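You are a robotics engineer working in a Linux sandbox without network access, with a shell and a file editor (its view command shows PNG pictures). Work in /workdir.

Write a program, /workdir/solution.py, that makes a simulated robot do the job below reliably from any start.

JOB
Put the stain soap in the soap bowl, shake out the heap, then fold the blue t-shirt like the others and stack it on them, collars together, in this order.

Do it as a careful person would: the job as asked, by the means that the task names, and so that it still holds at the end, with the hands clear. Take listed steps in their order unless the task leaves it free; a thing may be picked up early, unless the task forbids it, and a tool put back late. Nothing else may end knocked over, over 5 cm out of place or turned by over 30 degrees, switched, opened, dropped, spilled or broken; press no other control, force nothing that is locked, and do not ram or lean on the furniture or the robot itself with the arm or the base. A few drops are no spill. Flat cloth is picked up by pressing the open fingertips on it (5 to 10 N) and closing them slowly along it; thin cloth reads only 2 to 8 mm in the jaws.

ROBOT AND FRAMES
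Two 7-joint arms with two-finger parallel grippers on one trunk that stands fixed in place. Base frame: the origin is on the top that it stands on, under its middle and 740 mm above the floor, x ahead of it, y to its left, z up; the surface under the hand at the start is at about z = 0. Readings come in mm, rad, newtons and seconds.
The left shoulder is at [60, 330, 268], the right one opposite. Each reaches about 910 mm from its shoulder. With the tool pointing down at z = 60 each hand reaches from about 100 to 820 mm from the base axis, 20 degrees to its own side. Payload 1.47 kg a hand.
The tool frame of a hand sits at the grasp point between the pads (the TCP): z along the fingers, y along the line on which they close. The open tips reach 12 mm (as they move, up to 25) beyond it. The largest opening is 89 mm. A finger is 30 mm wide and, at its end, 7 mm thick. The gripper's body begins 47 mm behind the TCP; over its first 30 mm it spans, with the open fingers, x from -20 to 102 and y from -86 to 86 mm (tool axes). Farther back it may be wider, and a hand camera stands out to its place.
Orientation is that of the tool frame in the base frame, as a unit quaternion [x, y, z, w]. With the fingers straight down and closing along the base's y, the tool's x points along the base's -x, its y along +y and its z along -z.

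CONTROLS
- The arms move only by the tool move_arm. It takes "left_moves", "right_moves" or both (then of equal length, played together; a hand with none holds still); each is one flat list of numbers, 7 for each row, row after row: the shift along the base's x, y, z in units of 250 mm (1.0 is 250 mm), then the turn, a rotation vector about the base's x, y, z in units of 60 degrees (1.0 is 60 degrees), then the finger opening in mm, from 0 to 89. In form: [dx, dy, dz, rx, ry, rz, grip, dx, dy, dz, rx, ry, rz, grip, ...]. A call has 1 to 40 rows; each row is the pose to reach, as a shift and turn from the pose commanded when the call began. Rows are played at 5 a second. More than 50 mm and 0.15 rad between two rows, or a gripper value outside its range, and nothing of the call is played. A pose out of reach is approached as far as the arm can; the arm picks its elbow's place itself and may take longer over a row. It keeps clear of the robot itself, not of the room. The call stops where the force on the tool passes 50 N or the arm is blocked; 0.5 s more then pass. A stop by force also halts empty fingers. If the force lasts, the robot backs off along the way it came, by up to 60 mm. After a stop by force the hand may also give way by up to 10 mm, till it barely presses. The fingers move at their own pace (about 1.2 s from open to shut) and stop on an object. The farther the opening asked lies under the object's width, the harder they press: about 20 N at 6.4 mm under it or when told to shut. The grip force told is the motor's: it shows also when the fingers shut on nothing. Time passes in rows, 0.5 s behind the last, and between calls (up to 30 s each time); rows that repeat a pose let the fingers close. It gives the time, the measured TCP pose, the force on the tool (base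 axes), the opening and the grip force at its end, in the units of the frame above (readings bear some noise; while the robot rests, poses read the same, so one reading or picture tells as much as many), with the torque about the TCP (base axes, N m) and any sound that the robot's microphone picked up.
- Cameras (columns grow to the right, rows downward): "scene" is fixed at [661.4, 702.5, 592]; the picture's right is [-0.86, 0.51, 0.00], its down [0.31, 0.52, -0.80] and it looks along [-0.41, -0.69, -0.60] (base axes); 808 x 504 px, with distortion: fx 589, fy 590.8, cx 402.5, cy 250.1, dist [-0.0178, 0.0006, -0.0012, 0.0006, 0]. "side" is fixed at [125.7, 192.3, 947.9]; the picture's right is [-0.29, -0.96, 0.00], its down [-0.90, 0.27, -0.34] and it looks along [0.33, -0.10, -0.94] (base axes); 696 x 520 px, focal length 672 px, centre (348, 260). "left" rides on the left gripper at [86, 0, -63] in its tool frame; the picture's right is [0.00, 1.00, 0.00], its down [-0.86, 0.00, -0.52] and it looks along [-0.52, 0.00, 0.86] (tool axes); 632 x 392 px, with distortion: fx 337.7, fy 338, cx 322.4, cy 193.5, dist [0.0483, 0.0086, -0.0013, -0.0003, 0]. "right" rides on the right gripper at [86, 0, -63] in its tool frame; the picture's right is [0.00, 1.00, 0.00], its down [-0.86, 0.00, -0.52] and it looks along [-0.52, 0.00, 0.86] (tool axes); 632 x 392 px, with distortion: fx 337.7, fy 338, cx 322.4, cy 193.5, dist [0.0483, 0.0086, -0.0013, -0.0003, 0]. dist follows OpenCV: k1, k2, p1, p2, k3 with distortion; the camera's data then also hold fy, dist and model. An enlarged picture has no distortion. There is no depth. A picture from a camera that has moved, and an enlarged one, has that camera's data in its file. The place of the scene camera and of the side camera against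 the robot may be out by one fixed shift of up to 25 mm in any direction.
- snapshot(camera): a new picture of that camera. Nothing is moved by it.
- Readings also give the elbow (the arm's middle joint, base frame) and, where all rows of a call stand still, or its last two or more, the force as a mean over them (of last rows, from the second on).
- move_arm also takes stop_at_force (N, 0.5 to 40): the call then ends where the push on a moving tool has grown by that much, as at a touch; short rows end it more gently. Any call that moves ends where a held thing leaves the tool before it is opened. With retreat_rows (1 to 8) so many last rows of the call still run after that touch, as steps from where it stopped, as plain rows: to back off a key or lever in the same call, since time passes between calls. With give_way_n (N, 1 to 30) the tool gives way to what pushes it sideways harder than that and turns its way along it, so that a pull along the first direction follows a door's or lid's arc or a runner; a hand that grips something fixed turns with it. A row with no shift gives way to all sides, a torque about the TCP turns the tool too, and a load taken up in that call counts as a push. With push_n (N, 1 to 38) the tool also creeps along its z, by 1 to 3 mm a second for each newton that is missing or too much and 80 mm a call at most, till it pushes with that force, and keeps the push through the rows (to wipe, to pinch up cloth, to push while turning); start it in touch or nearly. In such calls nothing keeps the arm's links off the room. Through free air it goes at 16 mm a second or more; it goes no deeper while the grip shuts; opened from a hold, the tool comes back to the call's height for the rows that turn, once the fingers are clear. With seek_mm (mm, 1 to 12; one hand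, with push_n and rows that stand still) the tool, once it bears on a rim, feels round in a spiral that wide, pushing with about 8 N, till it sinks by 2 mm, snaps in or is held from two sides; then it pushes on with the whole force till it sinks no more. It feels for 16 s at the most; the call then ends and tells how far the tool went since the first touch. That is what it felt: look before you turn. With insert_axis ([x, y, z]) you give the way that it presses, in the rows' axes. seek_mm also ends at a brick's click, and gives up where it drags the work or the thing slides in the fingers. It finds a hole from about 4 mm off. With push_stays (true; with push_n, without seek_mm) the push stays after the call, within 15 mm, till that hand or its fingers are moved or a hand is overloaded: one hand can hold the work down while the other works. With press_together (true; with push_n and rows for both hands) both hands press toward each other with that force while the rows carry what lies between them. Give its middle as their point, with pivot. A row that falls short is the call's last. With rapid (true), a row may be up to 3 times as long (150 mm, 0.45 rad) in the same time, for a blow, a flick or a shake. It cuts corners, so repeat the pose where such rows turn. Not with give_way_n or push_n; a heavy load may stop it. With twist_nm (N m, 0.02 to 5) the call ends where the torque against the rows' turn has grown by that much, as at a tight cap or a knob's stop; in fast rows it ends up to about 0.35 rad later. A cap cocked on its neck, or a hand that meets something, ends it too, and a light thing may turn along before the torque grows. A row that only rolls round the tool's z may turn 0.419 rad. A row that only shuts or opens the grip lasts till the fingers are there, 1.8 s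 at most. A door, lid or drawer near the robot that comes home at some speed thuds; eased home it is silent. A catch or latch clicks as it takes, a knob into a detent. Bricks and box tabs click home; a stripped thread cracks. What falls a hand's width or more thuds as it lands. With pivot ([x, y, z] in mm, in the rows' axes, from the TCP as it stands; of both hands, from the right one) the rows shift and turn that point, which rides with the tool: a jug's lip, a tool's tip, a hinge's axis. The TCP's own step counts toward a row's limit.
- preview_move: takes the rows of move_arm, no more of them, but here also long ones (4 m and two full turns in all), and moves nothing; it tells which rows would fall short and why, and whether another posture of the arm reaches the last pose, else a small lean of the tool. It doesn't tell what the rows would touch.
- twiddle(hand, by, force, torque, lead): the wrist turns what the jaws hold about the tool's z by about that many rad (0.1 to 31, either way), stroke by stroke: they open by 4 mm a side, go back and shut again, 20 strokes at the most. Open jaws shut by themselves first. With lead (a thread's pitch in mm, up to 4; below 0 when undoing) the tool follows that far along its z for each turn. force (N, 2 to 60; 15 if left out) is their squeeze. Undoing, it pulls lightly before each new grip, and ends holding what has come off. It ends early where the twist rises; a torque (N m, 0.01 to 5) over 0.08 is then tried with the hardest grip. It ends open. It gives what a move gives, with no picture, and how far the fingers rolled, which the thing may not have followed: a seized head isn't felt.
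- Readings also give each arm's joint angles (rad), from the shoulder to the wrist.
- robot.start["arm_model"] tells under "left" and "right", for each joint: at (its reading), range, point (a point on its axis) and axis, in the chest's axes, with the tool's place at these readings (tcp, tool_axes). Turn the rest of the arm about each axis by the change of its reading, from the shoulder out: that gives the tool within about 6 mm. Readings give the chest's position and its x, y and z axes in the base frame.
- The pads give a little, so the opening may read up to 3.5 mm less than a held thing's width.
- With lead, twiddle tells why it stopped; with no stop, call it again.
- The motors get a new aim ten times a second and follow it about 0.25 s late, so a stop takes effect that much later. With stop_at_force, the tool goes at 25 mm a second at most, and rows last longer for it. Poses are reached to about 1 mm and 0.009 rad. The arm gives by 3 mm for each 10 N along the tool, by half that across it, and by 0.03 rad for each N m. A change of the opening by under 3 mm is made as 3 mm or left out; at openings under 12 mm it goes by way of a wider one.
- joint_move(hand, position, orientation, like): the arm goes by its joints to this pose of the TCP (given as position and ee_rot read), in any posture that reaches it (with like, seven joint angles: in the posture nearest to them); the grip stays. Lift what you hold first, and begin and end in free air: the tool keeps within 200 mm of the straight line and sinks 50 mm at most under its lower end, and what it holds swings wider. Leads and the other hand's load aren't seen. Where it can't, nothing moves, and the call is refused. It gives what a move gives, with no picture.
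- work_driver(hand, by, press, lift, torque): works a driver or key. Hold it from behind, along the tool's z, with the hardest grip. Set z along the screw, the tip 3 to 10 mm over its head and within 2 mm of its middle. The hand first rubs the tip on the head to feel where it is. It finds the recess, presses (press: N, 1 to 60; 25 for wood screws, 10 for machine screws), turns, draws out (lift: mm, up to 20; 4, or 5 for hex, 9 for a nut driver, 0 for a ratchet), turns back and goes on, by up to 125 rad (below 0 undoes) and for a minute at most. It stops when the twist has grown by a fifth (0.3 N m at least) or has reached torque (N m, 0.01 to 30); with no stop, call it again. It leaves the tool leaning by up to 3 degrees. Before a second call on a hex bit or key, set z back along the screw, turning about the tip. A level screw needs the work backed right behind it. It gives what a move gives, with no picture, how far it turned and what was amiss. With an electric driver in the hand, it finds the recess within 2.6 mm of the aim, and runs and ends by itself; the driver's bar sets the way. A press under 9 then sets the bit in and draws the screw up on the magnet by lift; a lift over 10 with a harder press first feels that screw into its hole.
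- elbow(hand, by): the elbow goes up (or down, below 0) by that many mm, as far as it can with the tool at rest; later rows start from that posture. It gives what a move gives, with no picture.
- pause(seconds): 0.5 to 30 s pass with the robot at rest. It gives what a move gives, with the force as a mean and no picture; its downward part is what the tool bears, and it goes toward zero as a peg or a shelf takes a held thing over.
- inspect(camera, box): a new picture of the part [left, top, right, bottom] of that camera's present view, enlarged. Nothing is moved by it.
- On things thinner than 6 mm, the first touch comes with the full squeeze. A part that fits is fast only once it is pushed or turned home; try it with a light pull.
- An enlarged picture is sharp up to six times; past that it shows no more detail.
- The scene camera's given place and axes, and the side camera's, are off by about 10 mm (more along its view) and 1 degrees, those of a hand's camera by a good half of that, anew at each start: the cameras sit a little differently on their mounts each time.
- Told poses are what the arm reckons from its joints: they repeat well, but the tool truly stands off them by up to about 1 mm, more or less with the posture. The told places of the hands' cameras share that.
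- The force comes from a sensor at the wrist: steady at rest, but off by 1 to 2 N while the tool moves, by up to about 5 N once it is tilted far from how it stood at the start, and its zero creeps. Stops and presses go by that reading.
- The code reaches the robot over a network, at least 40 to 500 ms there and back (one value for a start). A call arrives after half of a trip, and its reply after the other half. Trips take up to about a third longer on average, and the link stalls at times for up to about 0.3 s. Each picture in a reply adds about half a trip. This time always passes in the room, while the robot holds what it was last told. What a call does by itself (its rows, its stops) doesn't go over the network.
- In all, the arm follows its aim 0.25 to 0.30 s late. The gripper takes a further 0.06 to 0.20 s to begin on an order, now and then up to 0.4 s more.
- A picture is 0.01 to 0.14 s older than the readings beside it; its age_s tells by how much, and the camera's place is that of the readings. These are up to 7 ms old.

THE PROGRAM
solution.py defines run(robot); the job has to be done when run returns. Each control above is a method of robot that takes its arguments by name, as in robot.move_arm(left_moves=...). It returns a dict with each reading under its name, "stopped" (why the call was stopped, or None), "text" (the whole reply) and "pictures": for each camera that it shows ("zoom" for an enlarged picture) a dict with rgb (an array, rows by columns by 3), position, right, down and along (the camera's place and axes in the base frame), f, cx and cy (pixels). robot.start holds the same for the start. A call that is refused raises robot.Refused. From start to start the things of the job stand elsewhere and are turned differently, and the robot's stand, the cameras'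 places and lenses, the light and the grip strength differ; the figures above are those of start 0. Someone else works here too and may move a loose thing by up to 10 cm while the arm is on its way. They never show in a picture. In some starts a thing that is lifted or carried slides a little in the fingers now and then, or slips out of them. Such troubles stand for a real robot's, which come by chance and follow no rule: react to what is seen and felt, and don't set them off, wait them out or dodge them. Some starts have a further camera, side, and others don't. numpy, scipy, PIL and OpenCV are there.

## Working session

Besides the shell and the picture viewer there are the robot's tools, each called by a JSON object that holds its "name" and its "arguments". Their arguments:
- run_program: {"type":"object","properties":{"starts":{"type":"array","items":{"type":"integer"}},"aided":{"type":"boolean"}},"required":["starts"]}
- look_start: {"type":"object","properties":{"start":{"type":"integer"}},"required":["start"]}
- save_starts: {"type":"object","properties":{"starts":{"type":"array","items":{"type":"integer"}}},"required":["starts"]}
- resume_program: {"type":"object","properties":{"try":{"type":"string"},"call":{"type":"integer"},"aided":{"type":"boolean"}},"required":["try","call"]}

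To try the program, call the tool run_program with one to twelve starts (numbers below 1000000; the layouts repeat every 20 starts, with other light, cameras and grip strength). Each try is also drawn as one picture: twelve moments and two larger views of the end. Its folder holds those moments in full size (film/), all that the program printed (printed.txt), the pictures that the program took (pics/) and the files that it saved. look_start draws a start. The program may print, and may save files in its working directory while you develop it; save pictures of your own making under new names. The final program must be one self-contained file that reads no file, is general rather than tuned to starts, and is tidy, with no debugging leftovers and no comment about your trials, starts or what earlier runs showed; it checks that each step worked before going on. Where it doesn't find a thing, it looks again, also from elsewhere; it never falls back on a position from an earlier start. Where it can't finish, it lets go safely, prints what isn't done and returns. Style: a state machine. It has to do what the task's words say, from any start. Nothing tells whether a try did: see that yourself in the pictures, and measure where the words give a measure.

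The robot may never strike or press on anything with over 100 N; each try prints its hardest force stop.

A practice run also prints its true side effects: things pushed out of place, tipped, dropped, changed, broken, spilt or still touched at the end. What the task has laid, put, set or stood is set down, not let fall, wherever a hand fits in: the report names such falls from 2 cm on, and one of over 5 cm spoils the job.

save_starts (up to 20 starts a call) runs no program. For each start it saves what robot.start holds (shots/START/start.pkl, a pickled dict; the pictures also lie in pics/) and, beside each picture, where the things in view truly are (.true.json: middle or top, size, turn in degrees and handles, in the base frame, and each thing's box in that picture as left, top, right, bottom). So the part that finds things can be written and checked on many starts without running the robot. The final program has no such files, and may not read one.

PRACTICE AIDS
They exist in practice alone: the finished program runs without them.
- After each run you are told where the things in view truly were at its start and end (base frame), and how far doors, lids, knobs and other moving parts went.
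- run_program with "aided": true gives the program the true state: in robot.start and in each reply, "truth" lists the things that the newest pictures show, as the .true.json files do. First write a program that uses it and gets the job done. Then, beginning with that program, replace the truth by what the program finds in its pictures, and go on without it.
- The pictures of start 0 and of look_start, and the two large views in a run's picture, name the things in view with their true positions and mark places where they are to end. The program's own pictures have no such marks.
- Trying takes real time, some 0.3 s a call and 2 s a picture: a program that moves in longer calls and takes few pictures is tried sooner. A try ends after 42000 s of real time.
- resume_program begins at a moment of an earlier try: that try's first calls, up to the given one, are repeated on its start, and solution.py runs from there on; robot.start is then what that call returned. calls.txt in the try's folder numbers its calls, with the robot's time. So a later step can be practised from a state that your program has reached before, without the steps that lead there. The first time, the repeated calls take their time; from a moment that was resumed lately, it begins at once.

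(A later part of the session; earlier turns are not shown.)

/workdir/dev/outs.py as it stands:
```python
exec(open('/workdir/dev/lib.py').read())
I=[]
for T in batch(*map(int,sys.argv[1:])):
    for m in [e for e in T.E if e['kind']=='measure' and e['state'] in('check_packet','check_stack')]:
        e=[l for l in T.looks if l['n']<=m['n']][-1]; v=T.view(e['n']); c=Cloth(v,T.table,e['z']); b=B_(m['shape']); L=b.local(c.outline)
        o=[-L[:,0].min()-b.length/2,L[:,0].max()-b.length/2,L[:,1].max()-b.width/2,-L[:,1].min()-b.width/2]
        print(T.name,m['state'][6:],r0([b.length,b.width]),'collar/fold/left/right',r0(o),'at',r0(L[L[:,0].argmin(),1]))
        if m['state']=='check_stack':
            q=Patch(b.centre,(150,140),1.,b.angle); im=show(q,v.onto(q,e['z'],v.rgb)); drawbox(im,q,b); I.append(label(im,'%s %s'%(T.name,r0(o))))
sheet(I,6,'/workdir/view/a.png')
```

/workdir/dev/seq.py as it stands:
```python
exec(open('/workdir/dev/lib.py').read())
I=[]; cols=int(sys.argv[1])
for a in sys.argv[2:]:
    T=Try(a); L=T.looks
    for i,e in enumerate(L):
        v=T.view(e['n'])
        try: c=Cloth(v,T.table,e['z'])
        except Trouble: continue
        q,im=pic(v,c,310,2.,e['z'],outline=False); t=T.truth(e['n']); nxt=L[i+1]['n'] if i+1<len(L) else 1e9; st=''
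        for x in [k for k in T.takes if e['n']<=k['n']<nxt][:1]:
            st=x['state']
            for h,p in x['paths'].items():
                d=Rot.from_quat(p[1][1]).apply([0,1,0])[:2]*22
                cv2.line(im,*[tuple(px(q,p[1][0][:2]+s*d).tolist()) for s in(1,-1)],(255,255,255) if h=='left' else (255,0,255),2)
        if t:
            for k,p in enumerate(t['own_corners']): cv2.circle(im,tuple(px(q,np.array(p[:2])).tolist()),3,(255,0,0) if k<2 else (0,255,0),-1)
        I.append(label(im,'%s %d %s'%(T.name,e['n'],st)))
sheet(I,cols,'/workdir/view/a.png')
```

{"name": "run_program", "arguments": {"starts": [300,301,302,303,305,307,308,310,312,315,316,318], "aided": false}}

```text
start 300: the program ran to its end; ended at 647 s after 276 calls; force stops 0; side effects: none; picture: runs/018_start300/film.png
truly, at the start (base frame, mm): stain soap middle [476.0, -74.0, 13.0], turned 106.0 degrees; bowl top [259.0, 418.0, 5.0], turned 177.0 degrees; blue painting t-shirt middle [502.0, 127.0, 35.0], its own corners (two of the hem, then the upper outer ends) [[578.0, 155.0, 2.0], [516.0, 108.0, 1.0], [447.0, 211.0, 1.0], [587.0, 85.0, 3.0]], the middle of its top edge [397.0, 137.0, 2.0], 17% lying open; folded red t-shirt middle [483.0, -268.0, 31.0], turned 79.0 degrees; soap bowl middle [259.0, 418.0, 18.0], turned 177.0 degrees; folded yellow t-shirt middle [477.0, -255.0, 10.0], turned 78.0 degrees
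truly, at the end (base frame, mm): stain soap middle [265.0, 426.0, 18.0], turned 59.0 degrees; bowl top [259.0, 418.0, 5.0], turned 177.0 degrees; blue painting t-shirt middle [496.0, -266.0, 56.0], its own corners (two of the hem, then the upper outer ends) [[368.0, -276.0, 44.0], [372.0, -213.0, 63.0], [550.0, -201.0, 51.0], [540.0, -336.0, 50.0]], the middle of its top edge [390.0, -240.0, 68.0], 27% lying open; soap bowl middle [259.0, 418.0, 18.0], turned 177.0 degrees; folded red t-shirt middle [483.0, -268.0, 31.0], turned 79.0 degrees; folded yellow t-shirt middle [477.0, -255.0, 10.0], turned 78.0 degrees

start 301: the program ran to its end; ended at 317 s after 139 calls; force stops 0; side effects: none; picture: runs/018_start301/film.png
truly, at the start (base frame, mm): stain soap middle [472.0, 70.0, 13.0], turned -159.0 degrees; bowl top [180.0, 511.0, 5.0], turned 169.0 degrees; blue painting t-shirt middle [523.0, 277.0, 35.0], its own corners (two of the hem, then the upper outer ends) [[601.0, 297.0, 2.0], [534.0, 257.0, 1.0], [478.0, 367.0, 1.0], [602.0, 226.0, 3.0]], the middle of its top edge [419.0, 300.0, 2.0], 17% lying open; folded red t-shirt middle [523.0, -167.0, 31.0], turned 88.0 degrees; folded yellow t-shirt middle [517.0, -161.0, 10.0], turned 87.0 degrees; soap bowl middle [180.0, 511.0, 18.0], turned 169.0 degrees; small canvas middle [380.0, 870.0, 129.0], turned -3.0 degrees
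truly, at the end (base frame, mm): stain soap middle [182.0, 510.0, 18.0], turned 66.0 degrees; bowl top [180.0, 511.0, 5.0], turned 169.0 degrees; blue painting t-shirt middle [537.0, -167.0, 56.0], its own corners (two of the hem, then the upper outer ends) [[432.0, -194.0, 50.0], [438.0, -100.0, 61.0], [578.0, -148.0, 50.0], [561.0, -224.0, 50.0]], the middle of its top edge [426.0, -132.0, 49.0], 27% lying open; soap bowl middle [180.0, 511.0, 18.0], turned 169.0 degrees

start 302: the program ran to its end; ended at 827 s after 317 calls; force stops 0; side effects: none; picture: runs/018_start302/film.png
truly, at the start (base frame, mm): stain soap middle [559.0, 149.0, 13.0], turned -105.0 degrees; bowl top [119.0, -149.0, 5.0], turned -53.0 degrees; blue painting t-shirt middle [422.0, 212.0, 35.0], its own corners (two of the hem, then the upper outer ends) [[412.0, 292.0, 2.0], [443.0, 221.0, 1.0], [327.0, 179.0, 1.0], [483.0, 285.0, 3.0]], the middle of its top edge [386.0, 112.0, 2.0], 17% lying open; soap bowl middle [119.0, -149.0, 18.0], turned -53.0 degrees
truly, at the end (base frame, mm): stain soap middle [125.0, -145.0, 18.0], turned 31.0 degrees; bowl top [119.0, -149.0, 5.0], turned -53.0 degrees; blue painting t-shirt middle [798.0, 237.0, 57.0], its own corners (two of the hem, then the upper outer ends) [[834.0, 115.0, 55.0], [763.0, 131.0, 44.0], [780.0, 263.0, 56.0], [863.0, 274.0, 54.0]], the middle of its top edge [783.0, 133.0, 60.0], 26% lying open

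start 303: the program ran to its end; ended at 815 s after 335 calls; force stops 0; side effects: none; picture: runs/018_start303/film.png
truly, at the start (base frame, mm): stain soap middle [445.0, -253.0, 13.0], turned -134.0 degrees; bowl top [241.0, 172.0, 5.0], turned 150.0 degrees; blue painting t-shirt middle [516.0, -133.0, 35.0], its own corners (two of the hem, then the upper outer ends) [[597.0, -136.0, 2.0], [521.0, -155.0, 1.0], [499.0, -34.0, 1.0], [578.0, -205.0, 3.0]], the middle of its top edge [423.0, -81.0, 2.0], 17% lying open; folded red t-shirt middle [520.0, -513.0, 31.0], turned 97.0 degrees; folded yellow t-shirt middle [510.0, -514.0, 10.0], turned 96.0 degrees; soap bowl middle [241.0, 172.0, 18.0], turned 150.0 degrees
truly, at the end (base frame, mm): stain soap middle [243.0, 175.0, 18.0], turned -135.0 degrees; bowl top [241.0, 172.0, 5.0], turned 150.0 degrees; blue painting t-shirt middle [531.0, -503.0, 56.0], its own corners (two of the hem, then the upper outer ends) [[416.0, -564.0, 58.0], [393.0, -480.0, 51.0], [554.0, -515.0, 53.0], [566.0, -592.0, 50.0]], the middle of its top edge [424.0, -512.0, 62.0], 26% lying open; small canvas middle [380.0, 570.0, 129.0], turned -3.0 degrees; folded red t-shirt middle [520.0, -512.0, 31.0], turned 97.0 degrees

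start 305: the program ran to its end; ended at 319 s after 140 calls; force stops 0; side effects: none; picture: runs/018_start305/film.png
truly, at the start (base frame, mm): stain soap middle [449.0, -253.0, 13.0], turned 117.0 degrees; bowl top [249.0, 212.0, 5.0], turned -178.0 degrees; blue painting t-shirt middle [508.0, -43.0, 35.0], its own corners (two of the hem, then the upper outer ends) [[586.0, -60.0, 2.0], [509.0, -66.0, 1.0], [507.0, 57.0, 1.0], [555.0, -125.0, 3.0]], the middle of its top edge [425.0, 24.0, 2.0], 17% lying open; soap bowl middle [249.0, 212.0, 18.0], turned -178.0 degrees; folded red t-shirt middle [491.0, -531.0, 31.0], turned 114.0 degrees
truly, at the end (base frame, mm): stain soap middle [253.0, 211.0, 18.0], turned 162.0 degrees; bowl top [249.0, 212.0, 5.0], turned -178.0 degrees; blue painting t-shirt middle [500.0, -523.0, 55.0], its own corners (two of the hem, then the upper outer ends) [[423.0, -595.0, 64.0], [374.0, -536.0, 48.0], [508.0, -526.0, 57.0], [517.0, -497.0, 47.0]], the middle of its top edge [389.0, -559.0, 53.0], 27% lying open; small canvas middle [380.0, 570.0, 129.0], turned -3.0 degrees; folded red t-shirt middle [491.0, -531.0, 31.0], turned 114.0 degrees; soap bowl middle [249.0, 212.0, 18.0], turned -178.0 degrees; folded yellow t-shirt middle [483.0, -530.0, 10.0], turned 112.0 degrees

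start 307: the program ran to its end; ended at 330 s after 140 calls; force stops 0; side effects: none; picture: runs/018_start307/film.png
truly, at the start (base frame, mm): stain soap middle [443.0, -216.0, 13.0], turned 117.0 degrees; bowl top [218.0, 321.0, 5.0], turned -169.0 degrees; blue painting t-shirt middle [453.0, -10.0, 35.0], its own corners (two of the hem, then the upper outer ends) [[531.0, -29.0, 2.0], [453.0, -33.0, 1.0], [454.0, 90.0, 1.0], [499.0, -92.0, 3.0]], the middle of its top edge [371.0, 59.0, 2.0], 17% lying open; soap bowl middle [218.0, 321.0, 18.0], turned -169.0 degrees; small canvas middle [330.0, 620.0, 129.0], turned -3.0 degrees
truly, at the end (base frame, mm): stain soap middle [219.0, 323.0, 18.0], turned 27.0 degrees; bowl top [218.0, 321.0, 5.0], turned -169.0 degrees; blue painting t-shirt middle [434.0, -464.0, 55.0], its own corners (two of the hem, then the upper outer ends) [[331.0, -537.0, 53.0], [314.0, -490.0, 59.0], [448.0, -465.0, 54.0], [520.0, -523.0, 50.0]], the middle of its top edge [322.0, -501.0, 61.0], 28% lying open; small canvas middle [330.0, 620.0, 129.0], turned -3.0 degrees; folded red t-shirt middle [429.0, -473.0, 31.0], turned 111.0 degrees; soap bowl middle [218.0, 321.0, 18.0], turned -169.0 degrees; folded yellow t-shirt middle [420.0, -474.0, 10.0], turned 109.0 degrees

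start 308: the program ran to its end; ended at 330 s after 140 calls; force stops 0; side effects: none; picture: runs/018_start308/film.png
truly, at the start (base frame, mm): stain soap middle [459.0, -254.0, 13.0], turned -157.0 degrees; bowl top [259.0, 236.0, 5.0], turned 166.0 degrees; blue painting t-shirt middle [543.0, -20.0, 35.0], its own corners (two of the hem, then the upper outer ends) [[619.0, -50.0, 2.0], [541.0, -43.0, 1.0], [559.0, 79.0, 1.0], [578.0, -108.0, 3.0]], the middle of its top edge [472.0, 59.0, 2.0], 17% lying open; soap bowl middle [259.0, 236.0, 18.0], turned 166.0 degrees; folded red t-shirt middle [479.0, -518.0, 31.0], turned 78.0 degrees; folded yellow t-shirt middle [474.0, -506.0, 10.0], turned 76.0 degrees
truly, at the end (base frame, mm): stain soap middle [262.0, 235.0, 18.0], turned 158.0 degrees; bowl top [259.0, 236.0, 5.0], turned 166.0 degrees; blue painting t-shirt middle [489.0, -516.0, 56.0], its own corners (two of the hem, then the upper outer ends) [[375.0, -501.0, 62.0], [379.0, -462.0, 48.0], [501.0, -529.0, 58.0], [521.0, -541.0, 59.0]], the middle of its top edge [373.0, -494.0, 61.0], 27% lying open; small canvas middle [380.0, 570.0, 129.0], turned -3.0 degrees; folded red t-shirt middle [479.0, -518.0, 31.0], turned 78.0 degrees; soap bowl middle [259.0, 236.0, 18.0], turned 166.0 degrees; folded yellow t-shirt middle [474.0, -506.0, 10.0], turned 76.0 degrees

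start 310: the program ran to its end; ended at 341 s after 139 calls; force stops 0; side effects: none; picture: runs/018_start310/film.png
truly, at the start (base frame, mm): stain soap middle [500.0, -140.0, 13.0], turned 157.0 degrees; bowl top [217.0, 288.0, 5.0], turned -156.0 degrees; blue painting t-shirt middle [549.0, 61.0, 35.0], its own corners (two of the hem, then the upper outer ends) [[628.0, 41.0, 2.0], [549.0, 38.0, 1.0], [553.0, 162.0, 1.0], [594.0, -22.0, 3.0]], the middle of its top edge [469.0, 131.0, 2.0], 17% lying open; folded red t-shirt middle [486.0, -386.0, 31.0], turned 98.0 degrees; soap bowl middle [217.0, 288.0, 18.0], turned -156.0 degrees; folded yellow t-shirt middle [476.0, -389.0, 10.0], turned 96.0 degrees
truly, at the end (base frame, mm): stain soap middle [219.0, 290.0, 18.0], turned 23.0 degrees; bowl top [217.0, 288.0, 5.0], turned -156.0 degrees; blue painting t-shirt middle [494.0, -385.0, 56.0], its own corners (two of the hem, then the upper outer ends) [[373.0, -427.0, 54.0], [370.0, -360.0, 53.0], [497.0, -367.0, 51.0], [526.0, -416.0, 47.0]], the middle of its top edge [377.0, -380.0, 51.0], 27% lying open; small canvas middle [380.0, 670.0, 129.0], turned -3.0 degrees; folded red t-shirt middle [486.0, -386.0, 31.0], turned 98.0 degrees; soap bowl middle [217.0, 288.0, 18.0], turned -156.0 degrees; folded yellow t-shirt middle [476.0, -389.0, 10.0], turned 96.0 degrees

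start 312: the program ran to its end; ended at 436 s after 161 calls; force stops 0; side effects: none; picture: runs/018_start312/film.png
truly, at the start (base frame, mm): stain soap middle [586.0, 172.0, 13.0], turned -96.0 degrees; bowl top [125.0, -153.0, 5.0], turned -119.0 degrees; blue painting t-shirt middle [410.0, 200.0, 35.0], its own corners (two of the hem, then the upper outer ends) [[419.0, 280.0, 2.0], [433.0, 203.0, 1.0], [310.0, 190.0, 1.0], [486.0, 255.0, 3.0]], the middle of its top edge [351.0, 111.0, 2.0], 17% lying open
truly, at the end (base frame, mm): stain soap middle [132.0, -149.0, 18.0], turned 38.0 degrees; bowl top [125.0, -153.0, 5.0], turned -119.0 degrees; blue painting t-shirt middle [833.0, 192.0, 56.0], its own corners (two of the hem, then the upper outer ends) [[909.0, 75.0, 63.0], [801.0, 65.0, 53.0], [825.0, 195.0, 54.0], [891.0, 264.0, 50.0]], the middle of its top edge [834.0, 93.0, 65.0], 26% lying open

start 315: the program ran to its end; ended at 328 s after 142 calls; force stops 0; side effects: none; picture: runs/018_start315/film.png
truly, at the start (base frame, mm): stain soap middle [501.0, -285.0, 13.0], turned -142.0 degrees; bowl top [159.0, 183.0, 5.0], turned 176.0 degrees; blue painting t-shirt middle [523.0, -45.0, 35.0], its own corners (two of the hem, then the upper outer ends) [[602.0, -30.0, 2.0], [533.0, -66.0, 1.0], [483.0, 46.0, 1.0], [599.0, -101.0, 3.0]], the middle of its top edge [421.0, -17.0, 2.0], 17% lying open; soap bowl middle [159.0, 183.0, 18.0], turned 176.0 degrees
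truly, at the end (base frame, mm): stain soap middle [163.0, 178.0, 18.0], turned 128.0 degrees; bowl top [159.0, 183.0, 5.0], turned 176.0 degrees; blue painting t-shirt middle [512.0, -470.0, 56.0], its own corners (two of the hem, then the upper outer ends) [[404.0, -550.0, 49.0], [399.0, -488.0, 58.0], [519.0, -474.0, 54.0], [574.0, -538.0, 52.0]], the middle of its top edge [398.0, -493.0, 57.0], 26% lying open; small canvas middle [380.0, 570.0, 129.0], turned -3.0 degrees; folded red t-shirt middle [509.0, -480.0, 31.0], turned 106.0 degrees; folded yellow t-shirt middle [500.0, -484.0, 10.0], turned 104.0 degrees

start 316: the program ran to its end; ended at 323 s after 141 calls; force stops 0; side effects: none; picture: runs/018_start316/film.png
truly, at the start (base frame, mm): stain soap middle [450.0, 75.0, 13.0], turned -128.0 degrees; bowl top [236.0, 541.0, 5.0], turned -158.0 degrees; blue painting t-shirt middle [570.0, 269.0, 35.0], its own corners (two of the hem, then the upper outer ends) [[650.0, 278.0, 2.0], [578.0, 248.0, 1.0], [538.0, 364.0, 1.0], [642.0, 207.0, 3.0]], the middle of its top edge [470.0, 306.0, 2.0], 17% lying open; folded red t-shirt middle [509.0, -200.0, 31.0], turned 70.0 degrees; folded yellow t-shirt middle [504.0, -193.0, 10.0], turned 69.0 degrees; soap bowl middle [236.0, 541.0, 18.0], turned -158.0 degrees; small canvas middle [380.0, 870.0, 129.0], turned -3.0 degrees
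truly, at the end (base frame, mm): stain soap middle [237.0, 544.0, 18.0], turned -128.0 degrees; bowl top [236.0, 541.0, 5.0], turned -158.0 degrees; blue painting t-shirt middle [526.0, -199.0, 54.0], its own corners (two of the hem, then the upper outer ends) [[395.0, -202.0, 49.0], [426.0, -110.0, 54.0], [552.0, -226.0, 46.0], [547.0, -302.0, 54.0]], the middle of its top edge [417.0, -157.0, 57.0], 28% lying open; soap bowl middle [236.0, 541.0, 18.0], turned -158.0 degrees

start 318: the program ran to its end; ended at 332 s after 143 calls; force stops 0; side effects: none; picture: runs/018_start318/film.png
truly, at the start (base frame, mm): stain soap middle [431.0, 25.0, 13.0], turned 123.0 degrees; bowl top [207.0, 482.0, 5.0], turned 173.0 degrees; blue painting t-shirt middle [464.0, 206.0, 35.0], its own corners (two of the hem, then the upper outer ends) [[542.0, 225.0, 2.0], [475.0, 186.0, 1.0], [420.0, 296.0, 1.0], [542.0, 154.0, 3.0]], the middle of its top edge [360.0, 230.0, 2.0], 17% lying open; soap bowl middle [207.0, 482.0, 18.0], turned 173.0 degrees; folded red t-shirt middle [448.0, -241.0, 31.0], turned 119.0 degrees; folded yellow t-shirt middle [440.0, -241.0, 10.0], turned 118.0 degrees
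truly, at the end (base frame, mm): stain soap middle [211.0, 480.0, 18.0], turned 169.0 degrees; bowl top [207.0, 482.0, 5.0], turned 173.0 degrees; blue painting t-shirt middle [460.0, -240.0, 56.0], its own corners (two of the hem, then the upper outer ends) [[366.0, -310.0, 54.0], [336.0, -255.0, 56.0], [461.0, -246.0, 53.0], [508.0, -265.0, 54.0]], the middle of its top edge [350.0, -275.0, 53.0], 27% lying open; folded red t-shirt middle [448.0, -241.0, 31.0], turned 119.0 degrees; soap bowl middle [207.0, 482.0, 18.0], turned 173.0 degrees; folded yellow t-shirt middle [440.0, -241.0, 10.0], turned 118.0 degrees
```

```bash
cd /workdir && for d in runs/018_*; do echo "== $d: $(cat $d/printed.txt | tr '\n' '|' | cut -c1-400)"; grep "^STATE" $d/log.txt | awk '{printf "%s ", $2}' | sed 's/check_//g'; echo; grep "MEASURE\|REFUSED\|clearance\|would meet\|^END" $d/log.txt | cut -c1-150; done
```

```text
== runs/018_start300: 
survey put_soap soap put_soap soap size_up shake_out size_up lay_flat size_up fold_side sides fold_side sides fold_half packet size_up shake_out size_up shake_out size_up shake_out size_up lay_flat size_up fold_side sides fold_side sides fold_half packet stack stack 
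  clearance right 38
MEASURE check_sides [398.9, 70.2, 9.1, 486.8, 195.8] out 9 excess -13 pile [483.0, -267.1, -10.8, 227.0, 205.0] rel [-146, 315]
MEASURE check_packet [280.8, 57.2, 8.9, 235.2, 215.7] out 15 excess 0 pile [482.5, -265.7, -11.1, 227.2, 204.9] rel [-260, 278]
  clearance right 37
  preview left hand would fall short: row 1 (row 1: the arm would meet the other arm; short by 79.0 mm and 0.0 rad; no clear posture reaches the last 
MEASURE check_sides [408.0, 75.2, 12.2, 481.1, 189.7] out 11 excess -11 pile [482.5, -265.7, -11.1, 227.2, 204.9] rel [-139, 320]
MEASURE check_packet [286.2, 49.3, 8.8, 239.7, 205.3] out 4 excess -11 pile [483.1, -266.0, -11.3, 227.3, 204.8] rel [-255, 271]
MEASURE check_stack [488.2, -265.0, -10.3, 234.4, 208.5] out 8 excess -7 pile [483.1, -266.0, -11.3, 227.3, 204.8] rel [5, 2]
END 646.8 real 9148
== runs/018_start301: 
survey put_soap soap size_up shake_out size_up lay_flat size_up fold_side sides fold_side sides fold_half packet stack stack 
MEASURE check_sides [370.7, 105.9, 27.1, 482.5, 198.6] out 10 excess -12 pile [520.4, -166.8, -2.8, 228.5, 202.8] rel [-163, 265]
MEASURE check_packet [258.9, 54.1, 28.1, 233.2, 218.0] out 3 excess -12 pile [521.4, -163.1, -2.7, 227.7, 205.8] rel [-272, 205]
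MEASURE check_stack [532.4, -163.7, -6.7, 218.9, 227.0] out 12 excess -3 pile [521.4, -163.1, -2.7, 227.7, 205.8] rel [11, 0]
END 317.3 real 5742
== runs/018_start302: 
survey put_soap soap size_up shake_out size_up lay_flat turn_round size_up lay_flat size_up fold_side sides fold_side sides fold_half packet stack stack fetch survey size_up shake_out fetch size_up shake_out size_up shake_out size_up lay_flat size_up fold_side sides fold_side sides fold_half packet stack stack 
  clearance right 40
MEASURE check_sides [405.2, -50.0, 90.8, 479.4, 183.6] out 11 excess -11 pile [802.4, 225.6, 87.2, 226.5, 202.7] rel [-295, 383]
  clearance right 31
MEASURE check_packet [407.8, -163.4, 92.5, 238.8, 193.6] out 5 excess -6 pile [801.5, 226.5, 87.2, 227.7, 203.9] rel [-408, 374]
  clearance left 40
MEASURE check_stack [784.1, 249.4, 87.9, 212.7, 204.8] out 20 excess 5 pile [801.5, 226.5, 87.2, 227.7, 203.9] rel [22, 19]
MEASURE check_sides [414.5, -65.9, 88.6, 480.4, 195.4] out 10 excess -12 pile [802.3, 225.7, 87.1, 226.5, 202.5] rel [-311, 373]
MEASURE check_packet [412.7, -181.0, 90.3, 237.4, 209.0] out 7 excess -8 pile [801.5, 226.0, 87.5, 226.6, 203.9] rel [-424, 371]
MEASURE check_stack [795.3, 232.2, 86.0, 224.2, 221.6] out 11 excess -4 pile [801.5, 226.0, 87.5, 226.6, 203.9] rel [6, 6]
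END 826.6 real 11465
== runs/018_start303: 
survey put_soap soap size_up shake_out size_up lay_flat size_up fold_side sides fold_side sides fold_half packet stack stack fetch survey size_up shake_out size_up shake_out size_up shake_out size_up lay_flat size_up turn_round size_up lay_flat size_up fold_side sides fold_side sides fold_half packet stack stack 
  clearance right 25
MEASURE check_sides [404.0, -71.8, 18.6, 482.1, 191.3] out 9 excess -13 pile [519.1, -512.9, 5.9, 225.9, 203.2] rel [-69, 451]
MEASURE check_packet [291.9, -109.4, 17.6, 240.5, 208.4] out 3 excess -12 pile [518.7, -511.9, 5.8, 227.0, 204.5] rel [-185, 423]
MEASURE check_stack [523.7, -503.3, 17.5, 215.8, 223.0] out 15 excess 0 pile [518.7, -511.9, 5.8, 227.0, 204.5] rel [6, 8]
  clearance left 20
  clearance right 18
MEASURE check_sides [404.8, -82.5, 19.1, 477.2, 189.2] out 10 excess -12 pile [517.3, -512.2, 6.1, 228.7, 203.4] rel [-66, 439]
MEASURE check_packet [292.0, -125.7, 18.6, 241.6, 202.9] out 3 excess -12 pile [518.4, -511.4, 6.0, 226.6, 204.8] rel [-184, 407]
MEASURE check_stack [524.0, -508.2, 12.4, 229.0, 208.6] out 14 excess -1 pile [518.4, -511.4, 6.0, 226.6, 204.8] rel [6, 3]
END 814.5 real 11206
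== runs/018_start305: 
survey put_soap soap size_up shake_out size_up lay_flat size_up fold_side sides fold_side sides fold_half packet stack stack 
MEASURE check_sides [389.1, -45.6, 8.1, 481.7, 190.1] out 8 excess -14 pile [490.0, -529.2, 22.7, 227.0, 202.3] rel [94, 485]
MEASURE check_packet [269.2, -63.5, 6.2, 235.3, 206.2] out 2 excess -13 pile [489.8, -529.4, 22.9, 226.9, 205.1] rel [-22, 515]
MEASURE check_stack [494.0, -524.9, 21.3, 230.2, 214.2] out 10 excess -5 pile [489.8, -529.4, 22.9, 226.9, 205.1] rel [6, 2]
END 318.7 real 5388
== runs/018_start307: 
survey put_soap soap size_up shake_out size_up lay_flat size_up fold_side sides fold_side sides fold_half packet stack stack 
MEASURE check_sides [361.2, -3.5, 1.5, 483.6, 199.8] out 9 excess -13 pile [428.6, -472.9, 19.9, 227.4, 205.0] rel [97, 464]
MEASURE check_packet [243.0, -5.5, 2.9, 236.6, 216.2] out 5 excess -10 pile [427.6, -471.6, 19.7, 227.1, 205.6] rel [-17, 501]
MEASURE check_stack [425.8, -466.4, 22.7, 230.8, 224.7] out 6 excess -9 pile [427.6, -471.6, 19.7, 227.1, 205.6] rel [0, 5]
END 329.9 real 5556
== runs/018_start308: 
survey put_soap soap size_up shake_out size_up lay_flat size_up fold_side sides fold_side sides fold_half packet stack stack 
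MEASURE check_sides [387.9, -68.1, -10.7, 483.9, 189.0] out 10 excess -12 pile [476.9, -517.3, -13.2, 227.6, 204.4] rel [-189, 417]
MEASURE check_packet [269.7, -47.5, -10.1, 233.7, 208.0] out 4 excess -11 pile [477.3, -515.5, -12.8, 226.7, 205.0] rel [-306, 410]
MEASURE check_stack [479.9, -516.0, -9.2, 229.5, 219.6] out 11 excess -4 pile [477.3, -515.5, -12.8, 226.7, 205.0] rel [3, 0]
END 329.9 real 5697
== runs/018_start310: 
survey put_soap soap size_up shake_out size_up lay_flat size_up fold_side sides fold_side sides fold_half packet stack stack 
MEASURE check_sides [404.2, 34.4, 8.6, 485.3, 197.8] out 9 excess -13 pile [483.4, -386.3, 6.8, 229.1, 206.2] rel [-29, 427]
MEASURE check_packet [287.3, 13.6, 9.6, 236.6, 214.1] out 3 excess -12 pile [483.6, -385.1, 6.6, 228.1, 206.2] rel [-149, 419]
MEASURE check_stack [485.8, -386.8, 2.6, 231.7, 222.5] out 7 excess -8 pile [483.6, -385.1, 6.6, 228.1, 206.2] rel [2, -2]
END 340.9 real 5707
== runs/018_start312: 
survey put_soap soap size_up shake_out size_up lay_flat turn_round size_up lay_flat size_up fold_side sides fold_side sides fold_half packet stack stack 
MEASURE check_sides [426.5, 7.4, 86.9, 468.9, 184.6] out 11 excess -11 pile [832.9, 185.5, 98.2, 226.9, 203.4] rel [-118, 428]
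  clearance left 29
MEASURE check_packet [425.3, -106.5, 84.6, 234.0, 195.5] out 10 excess -5 pile [834.1, 185.3, 99.0, 227.1, 204.9] rel [-224, 450]
  clearance left 34
MEASURE check_stack [840.5, 185.6, 96.4, 230.3, 210.4] out 11 excess -4 pile [834.1, 185.3, 99.0, 227.1, 204.9] rel [-1, -6]
END 435.9 real 6497
== runs/018_start315: 
survey put_soap soap size_up shake_out size_up lay_flat size_up fold_side sides fold_side sides fold_half packet stack stack 
  clearance right 36
MEASURE check_sides [402.3, -27.8, 17.6, 481.1, 200.0] out 12 excess -10 pile [508.6, -480.7, 14.6, 227.4, 204.0] rel [11, 465]
MEASURE check_packet [285.3, -64.2, 19.6, 236.0, 214.0] out 6 excess -9 pile [508.0, -479.3, 14.8, 228.0, 205.6] rel [-110, 458]
MEASURE check_stack [504.1, -470.7, 20.2, 225.9, 207.3] out 11 excess -4 pile [508.0, -479.3, 14.8, 228.0, 205.6] rel [-2, 9]
END 327.9 real 5452
== runs/018_start316: 
survey put_soap soap size_up shake_out size_up lay_flat size_up fold_side sides fold_side sides fold_half packet stack stack 
MEASURE check_sides [384.7, 83.8, 17.4, 480.1, 190.4] out 10 excess -12 pile [507.5, -197.3, -20.3, 229.0, 205.8] rel [-213, 221]
MEASURE check_packet [267.8, 43.6, 18.1, 236.9, 207.0] out 3 excess -12 pile [508.5, -197.8, -20.4, 227.8, 205.5] rel [-310, 142]
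MEASURE check_stack [517.8, -196.3, -18.6, 230.1, 220.0] out 11 excess -4 pile [508.5, -197.8, -20.4, 227.8, 205.5] rel [8, 5]
END 322.8 real 5690
== runs/018_start318: 
survey put_soap soap size_up shake_out size_up lay_flat size_up fold_side sides fold_side sides fold_half packet stack stack 
MEASURE check_sides [359.6, 88.7, 20.5, 482.2, 198.8] out 9 excess -13 pile [445.7, -241.0, 28.3, 228.2, 205.5] rel [81, 331]
  clearance right 32
MEASURE check_packet [249.0, 46.7, 21.1, 235.3, 210.2] out 3 excess -12 pile [446.1, -240.9, 28.1, 227.4, 205.0] rel [-39, 347]
MEASURE check_stack [451.9, -245.0, 27.6, 234.9, 210.6] out 7 excess -8 pile [446.1, -240.9, 28.1, 227.4, 205.0] rel [3, -6]
END 332.0 real 5583
```

```bash
cd /workdir && python dev/outs.py 18 > /tmp/o.txt; grep stack /tmp/o.txt
```

```text
300 stack [234, 208] collar/fold/left/right [8, 1, 7, 3] at 24
301 stack [219, 227] collar/fold/left/right [12, 2, 3, 2] at -35
302 stack [213, 205] collar/fold/left/right [20, 5, 2, 14] at -49
302 stack [224, 222] collar/fold/left/right [11, 1, 2, 3] at 58
303 stack [216, 223] collar/fold/left/right [12, 12, 15, 3] at -21
303 stack [229, 209] collar/fold/left/right [5, 1, 14, 4] at 51
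305 stack [230, 214] collar/fold/left/right [10, 1, 3, 3] at 56
307 stack [231, 225] collar/fold/left/right [6, 1, 1, 4] at 56
308 stack [230, 220] collar/fold/left/right [11, 2, 4, 6] at 58
310 stack [232, 222] collar/fold/left/right [6, 3, 3, 4] at 59
312 stack [230, 210] collar/fold/left/right [11, 2, 4, 5] at 51
315 stack [226, 207] collar/fold/left/right [11, 4, 2, 2] at -35
316 stack [230, 220] collar/fold/left/right [11, 0, 4, 1] at -46
318 stack [235, 211] collar/fold/left/right [7, 2, 1, 2] at 66
```

View /workdir/view/a.png

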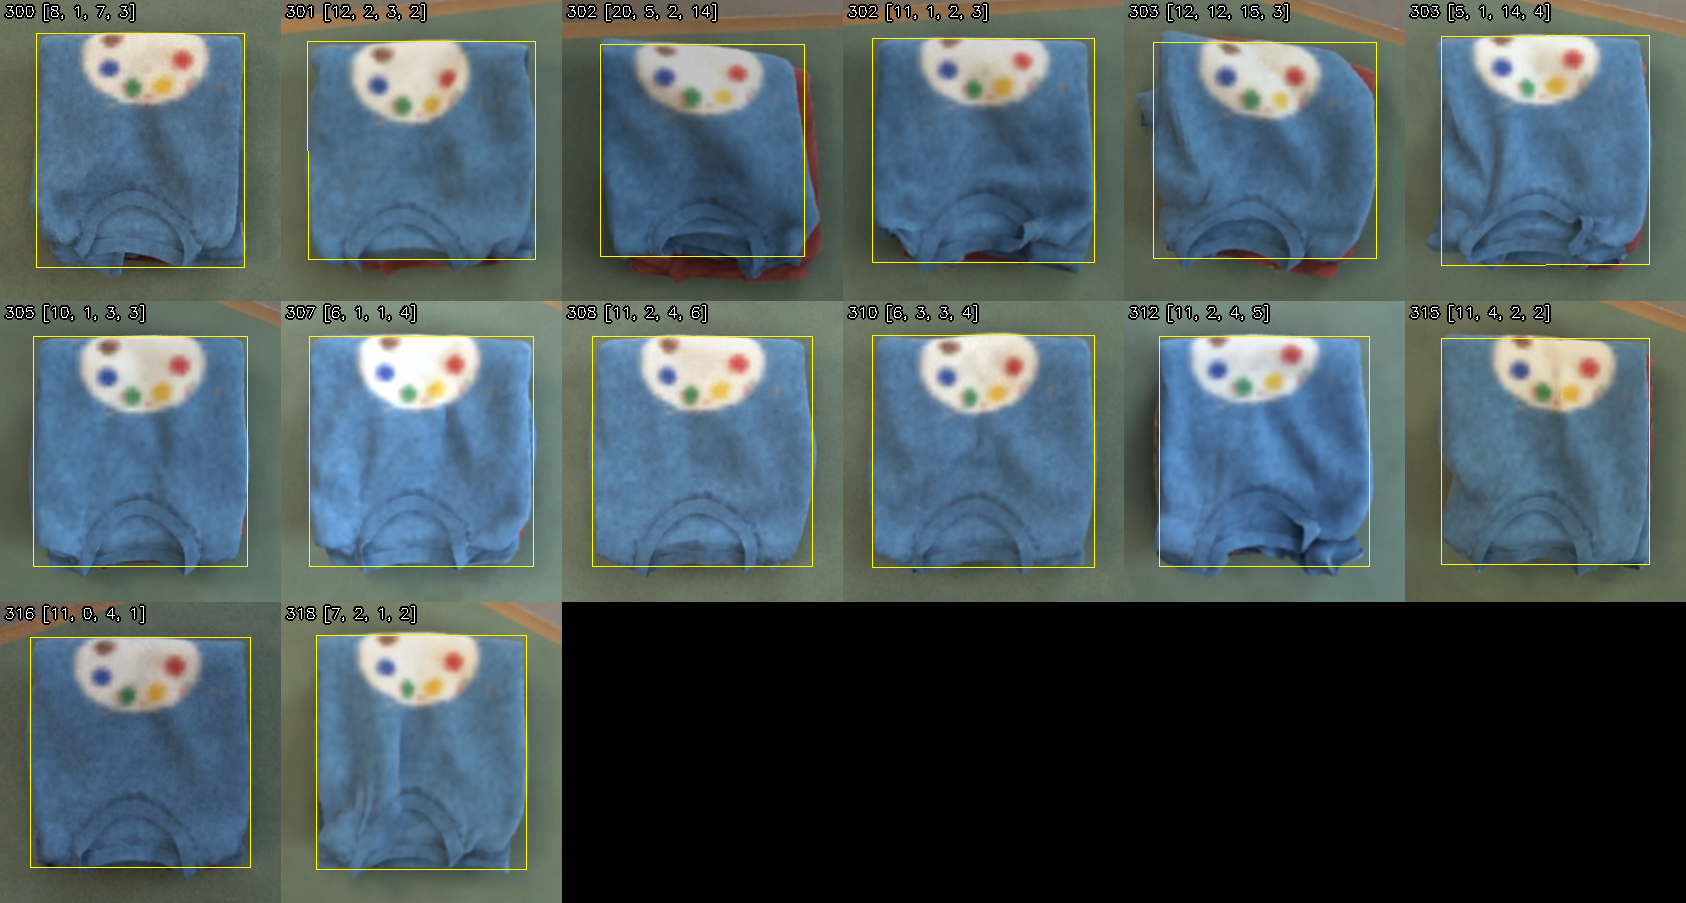

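```bash
cd /workdir && for n in 302 303; do grep -m1 -A14 "^STATE stack" runs/018_start$n/log.txt | cut -c1-330; echo; done; grep -A14 "^STATE stack" runs/018_start303/log.txt | tail -15 | cut -c1-330; grep -A14 "^STATE stack" runs/018_start301/log.txt | cut -c1-330; python dev/seq.py 7 300 303 302
```

```text
STATE stack n 143 t 355.6 real 5906 00:45:22
  144 joint_move t 362.4 real 17   R [326, -390, 404] 88.8 [-0.1, 0.7, 0.2]   | q [-0.2, -0.8, 0.0, 2.2, 0.0, 1.5, -0.1]
  145 move_arm t 363.8 real 4 1  L [326, 389, 404] 69.6 [-0.3, -0.2, 0.1] R [326, -390, 404] 70.1 [-0.1, 0.7, 0.3]   | q [-0.2, -0.8, -0.0, 2.2, 0.0, 1.5, -0.1] [-0.2, -0.8, 0.0, 2.2, 0.0, 1.5, -0.1]
  146 joint_move t 367.7 real 10   R [332, -257, 163] 70.1 [-0.2, 0.6, 0.1]   | q [0.4, -0.8, -0.0, 2.9, -0.2, 0.8, -2.6]
  clearance left 40
  147 joint_move t 370.6 real 8   L [482, -253, 162] 69.6 [-0.8, -0.2, -0.1]   | q [1.0, 1.0, 0.0, 0.8, -0.1, 1.3, 1.4]
  preview every row is in reach
take cost 74.0 {'left': ([486, -253, 2], 22, 8, '->', [872, 157, 78], [-1, -8, 19, 28, -19, 23, -15, -31, 24], 24), 'right': ([338, -257, 3], 177, 13, '->', [725, 166, 79], [-3, -12, -6, 48, -43, -14, 44, -17, -8], 24)}
  149 move_arm t 372.8 real 27 3  L [483, -254, 49] 69.6 [-0.8, -0.2, -0.1] R [333, -257, 48] 70.1 [-0.2, 0.4, 0.3]   | q [1.0, 1.1, 0.0, 1.0, -0.1, 1.0, 1.4] [0.2, -0.3, 0.1, 3.1, -0.4, 0.2, -2.5]
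  150 move_arm t 377.7 real 159 9 {'push_n': 7} L [486, -256, 33] 4.5 [-1.8, 0.0, 6.5] R [339, -257, 35] 7.2 [0.8, -0.2, 7.6]   | q [1.0, 1.1, 0.0, 1.0, -0.1, 1.0, 1.4] [0.1, -0.2, 0.2, 3.0, -0.5, 0.1, -2.4]
  151 move_arm t 384.6 real 240 27  L [777, 370, 339] 3.5 [-1.5, -0.1, -0.1] R [643, 315, 270] 6.1 [0.7, 0.9, 0.2]   | q [0.3, 0.7, -0.3, 1.0, -0.3, 1.2, 0.5] [0.9, 1.0, -0.2, 1.0, 0.3, 0.0, -2.2]
  152 move_arm t 388.9 real 131 13  L [860, 166, 90] 3.5 [-2.4, -0.2, 0.5] R [714, 150, 93] 6.1 [1.5, 0.2, 0.3]   | q [0.1, 1.1, 0.2, 1.0, 0.1, 0.5, 0.4] [0.3, 1.1, 0.5, 1.2, 0.2, 0.3, -2.8]
  153 move_arm t 392.8 real 61 7  L [858, 125, 191] 44.8 [-1.3, -1.0, -0.5] R [713, 110, 192] 46.1 [-0.1, 0.4, -0.2]   | q [0.2, 1.0, 0.1, 0.9, 0.1, 0.7, 0.5] [0.1, 0.9, 0.6, 1.3, 0.2, 0.4, -2.7]
STATE check_stack n 153 t 392.8 real 6569 00:56:25
  154 joint_move t 395.9 real 9   L [326, 390, 404] 44.5 [-0.6, -0.4, -0.1]   | q [-0.2, -0.8, 0.0, 2.2, 0.0, 1.5, -0.1]

STATE stack n 122 t 268.3 real 4329 00:19:52
  123 joint_move t 273.9 real 18   R [326, -390, 404] 88.3 [-0.4, 0.1, 0.0]   | q [-0.2, -0.8, -0.0, 2.2, 0.0, 1.5, -0.1]
  124 move_arm t 275.3 real 4 1  L [326, 388, 403] 69.6 [0.0, 0.0, -0.3] R [326, -390, 404] 70.4 [-0.5, 0.0, 0.1]   | q [-0.2, -0.8, -0.0, 2.2, 0.0, 1.5, -0.0] [-0.2, -0.8, -0.0, 2.2, 0.0, 1.5, -0.1]
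  125 joint_move t 280.1 real 15   L [177, -66, 163] 69.6 [0.1, 0.4, -0.2]   | q [1.3, -0.2, 0.0, 2.4, -0.1, 0.8, -2.7]
  126 joint_move t 283.0 real 10   R [229, -205, 164] 70.4 [-0.3, 0.2, 0.7]   | q [0.6, -0.8, 0.0, 2.9, 0.0, 1.2, 1.8]
  preview every row is in reach
take cost 52.2 {'left': ([180, -67, 2], 124, 7, '->', [444, -445, 78], [5, -5, 16, 58, -37, 15, 17, -40, 15], 24), 'right': ([227, -208, 1], -68, 7, '->', [462, -592, 72], [-6, -4, 4, 28, 0, 12, 17, 3, 3], 24)}
  128 move_arm t 284.3 real 12 3  L [177, -66, 47] 69.6 [0.1, 0.5, 0.3] R [229, -206, 48] 70.4 [0.0, 0.1, 0.5]   | q [1.2, 0.1, 0.1, 2.5, -0.2, 0.4, -2.6] [0.6, -0.4, 0.1, 3.0, 0.0, 0.7, 1.8]
  129 move_arm t 291.6 real 383 9 {'push_n': 7} L [180, -68, 32] 8.3 [0.4, 0.8, 7.2] R [229, -206, 33] 4.5 [0.4, 0.3, 7.1]   | q [1.2, 0.2, 0.1, 2.5, -0.3, 0.4, -2.6] [0.6, -0.4, 0.1, 3.1, 0.0, 0.6, 1.8]
  130 move_arm t 297.2 real 312 24  L [582, -343, 275] 7.7 [1.5, -0.5, -1.3] R [659, -474, 346] 4.5 [-1.3, 0.2, 0.0]   | q [1.1, 0.9, -0.2, 1.0, -1.2, 0.4, -2.3] [0.2, 0.2, -0.6, 1.7, 0.4, 0.9, 0.8]
  131 move_arm t 300.6 real 202 13  L [435, -429, 93] 7.7 [1.0, -0.4, -1.8] R [453, -595, 92] 4.0 [-0.6, 0.7, 0.4]   | q [0.9, 1.2, 0.4, 0.9, -0.8, 0.4, -2.8] [0.0, 0.2, -0.7, 2.3, 0.7, 0.6, 0.2]
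  132 move_arm t 303.7 real 106 7  L [395, -432, 191] 47.7 [0.5, 0.2, -1.6] R [414, -599, 198] 45.1 [-0.6, -0.4, 0.1]   | q [0.9, 1.0, 0.4, 1.0, -0.8, 0.5, -2.8] [-0.0, -0.2, -0.7, 2.4, 0.2, 0.8, 0.6]
STATE check_stack n 132 t 303.7 real 5395 00:37:38
  133 joint_move t 307.7 real 13   L [326, 390, 403] 47.7 [0.0, 0.0, 0.0]   | q [-0.2, -0.8, -0.0, 2.2, 0.0, 1.5, -0.0]
  134 joint_move t 309.5 real 7   R [326, -389, 404] 45.1 [-0.7, -0.3, -0.1]   | q [-0.2, -0.8, -0.0, 2.2, 0.0, 1.5, -0.0]

STATE stack n 317 t 767.8 real 10598 02:04:22
  318 joint_move t 773.5 real 13   R [326, -390, 404] 88.8 [-0.4, 0.0, 0.2]   | q [-0.2, -0.8, -0.0, 2.2, 0.0, 1.5, -0.1]
  319 move_arm t 775.1 real 4 1  L [326, 388, 404] 70.1 [-0.3, 0.2, 0.1] R [327, -389, 404] 70.1 [-0.4, 0.0, 0.4]   | q [-0.2, -0.8, -0.0, 2.2, 0.0, 1.5, -0.0] [-0.2, -0.8, 0.0, 2.2, 0.0, 1.5, -0.0]
  320 joint_move t 779.9 real 13   L [177, -83, 164] 70.1 [-0.3, 0.3, -0.3]   | q [1.3, -0.1, 0.1, 2.4, -0.1, 0.8, -2.8]
  321 joint_move t 782.8 real 7   R [229, -223, 164] 70.1 [0.2, -0.3, 0.6]   | q [0.6, -0.9, 0.0, 2.9, -0.0, 1.2, 1.8]
  preview every row is in reach
take cost 54.9 {'left': ([180, -86, 2], 120, 8, '->', [444, -445, 80], [5, -7, 12, 51, -46, 20, 29, -33, 9], 12), 'right': ([227, -226, 1], -68, 7, '->', [460, -592, 71], [-5, -5, 4, 14, -2, -3, 15, 0, 4], 12)}
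  323 move_arm t 784.3 real 12 3  L [177, -83, 48] 70.1 [-0.4, -0.3, 0.2] R [229, -223, 48] 70.1 [0.4, 0.3, 0.7]   | q [1.3, 0.2, 0.1, 2.5, -0.3, 0.4, -2.6] [0.5, -0.5, 0.1, 3.1, -0.0, 0.7, 1.8]
  324 move_arm t 788.7 real 142 9 {'push_n': 7} L [181, -87, 33] 8.0 [0.8, 1.7, 7.5] R [229, -224, 34] 6.4 [-0.3, 0.5, 7.8]   | q [1.2, 0.2, 0.0, 2.5, -0.3, 0.3, -2.6] [0.5, -0.4, 0.1, 3.1, -0.0, 0.6, 1.8]
  325 move_arm t 794.3 real 196 24  L [604, -371, 279] 6.7 [1.6, -0.9, -1.0] R [662, -524, 326] 4.8 [-1.0, 0.4, -0.4]   | q [1.0, 1.1, -0.2, 0.7, -0.8, 0.2, -2.6] [0.1, 0.4, -0.5, 1.4, 0.3, 1.2, 1.0]
  326 move_arm t 797.3 real 106 11  L [430, -432, 94] 6.4 [0.5, 0.1, -0.8] R [453, -593, 93] 4.8 [-0.3, 0.1, 0.1]   | q [1.1, 1.2, 0.1, 0.8, -0.7, 0.5, -2.8] [-0.1, 0.1, -0.5, 2.4, 0.5, 0.5, 0.4]
  327 move_arm t 800.9 real 69 7  L [390, -436, 191] 46.4 [0.5, 0.1, -0.7] R [413, -598, 200] 44.8 [-0.6, -0.6, 0.1]   | q [1.2, 1.0, 0.1, 0.9, -0.7, 0.6, -2.8] [-0.2, -0.2, -0.5, 2.4, 0.1, 0.8, 0.6]
STATE check_stack n 327 t 800.9 real 11166 02:13:49
  328 joint_move t 805.0 real 10   L [326, 390, 404] 46.4 [-0.1, 0.3, -0.1]   | q [-0.2, -0.8, -0.0, 2.2, 0.0, 1.5, -0.0]
  329 joint_move t 806.8 real 5   R [326, -389, 404] 44.8 [-0.3, -0.3, 0.4]   | q [-0.2, -0.8, 0.0, 2.2, 0.0, 1.5, -0.0]
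STATE stack n 121 t 271.8 real 4731 00:25:49
  122 joint_move t 275.7 real 13   R [326, -390, 404] 88.8 [0.1, -0.1, 0.0]   | q [-0.2, -0.8, -0.0, 2.2, 0.0, 1.5, -0.1]
  123 move_arm t 277.3 real 6 1  L [326, 389, 404] 70.0 [0.2, 0.1, -0.3] R [326, -390, 404] 69.7 [0.1, -0.1, 0.0]   | q [-0.2, -0.8, -0.0, 2.2, 0.0, 1.5, -0.0] [-0.2, -0.8, -0.0, 2.2, 0.0, 1.5, -0.1]
  124 joint_move t 281.6 real 15   L [147, 78, 165] 70.0 [0.4, 0.1, 0.0]   | q [1.2, -0.7, -0.0, 2.8, 0.0, 1.0, 2.9]
  125 joint_move t 284.7 real 12   R [218, -53, 164] 69.7 [0.2, -0.1, 0.0]   | q [1.0, -0.5, 0.1, 2.7, 0.0, 0.8, 2.1]
  preview every row is in reach
take cost 24.6 {'left': ([147, 78, 0], 98, 1, '->', [465, -86, 78], [-1, 0, -20, 23, -2, -21, 36, 1, -22], 0), 'right': ([219, -51, 1], -58, 6, '->', [460, -234, 73], [6, 2, 4, 25, 10, 5, 9, 13, 5], 0)}
  127 move_arm t 286.0 real 15 3  L [147, 78, 47] 70.0 [0.2, 0.2, -0.5] R [218, -53, 46] 69.7 [-0.1, -0.4, 0.0]   | q [1.2, -0.3, 0.0, 3.0, 0.0, 0.5, 2.9] [1.0, -0.2, 0.1, 2.9, -0.0, 0.3, 2.1]
  128 move_arm t 290.4 real 297 9 {'push_n': 7} L [148, 75, 37] 7.3 [2.0, -0.7, 7.3] R [221, -48, 35] 8.7 [2.4, 0.8, 8.9]   | q [1.2, -0.2, 0.0, 3.0, 0.0, 0.4, 2.9] [0.9, -0.1, 0.1, 2.9, -0.1, 0.3, 2.1]
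  129 move_arm t 295.6 real 359 23  L [631, -91, 281] 5.9 [0.1, -1.7, -0.1] R [622, -250, 277] 8.1 [0.7, 1.8, -0.9]   | q [0.7, 0.6, -0.1, 1.2, -0.2, 1.0, 1.9] [0.5, 0.0, -0.4, 2.1, 0.2, 0.6, 1.5]
  130 move_arm t 298.2 real 150 10  L [449, -83, 94] 5.9 [0.4, -2.5, -0.3] R [454, -242, 91] 8.1 [0.8, 1.9, -0.4]   | q [1.3, 0.4, -0.4, 2.1, -0.9, 0.4, 2.9] [0.6, -0.1, -0.4, 2.6, 0.4, 0.4, 1.3]
  131 move_arm t 301.4 real 90 7  L [409, -80, 193] 45.9 [0.0, 0.1, 0.0] R [414, -241, 196] 47.9 [0.3, -0.3, -0.1]   | q [1.3, 0.1, -0.3, 2.2, -0.8, 0.7, 2.7] [0.4, -0.5, -0.3, 2.6, 0.1, 0.8, 1.7]
STATE check_stack n 131 t 301.4 real 5691 00:41:49
  132 joint_move t 305.5 real 12   L [326, 389, 404] 45.9 [0.3, -0.3, -0.3]   | q [-0.2, -0.8, -0.0, 2.2, 0.0, 1.5, -0.0]
  133 joint_move t 308.3 real 8   R [326, -389, 404] 47.9 [0.3, 0.0, -0.2]   | q [-0.2, -0.8, -0.0, 2.2, 0.0, 1.5, -0.0]
```

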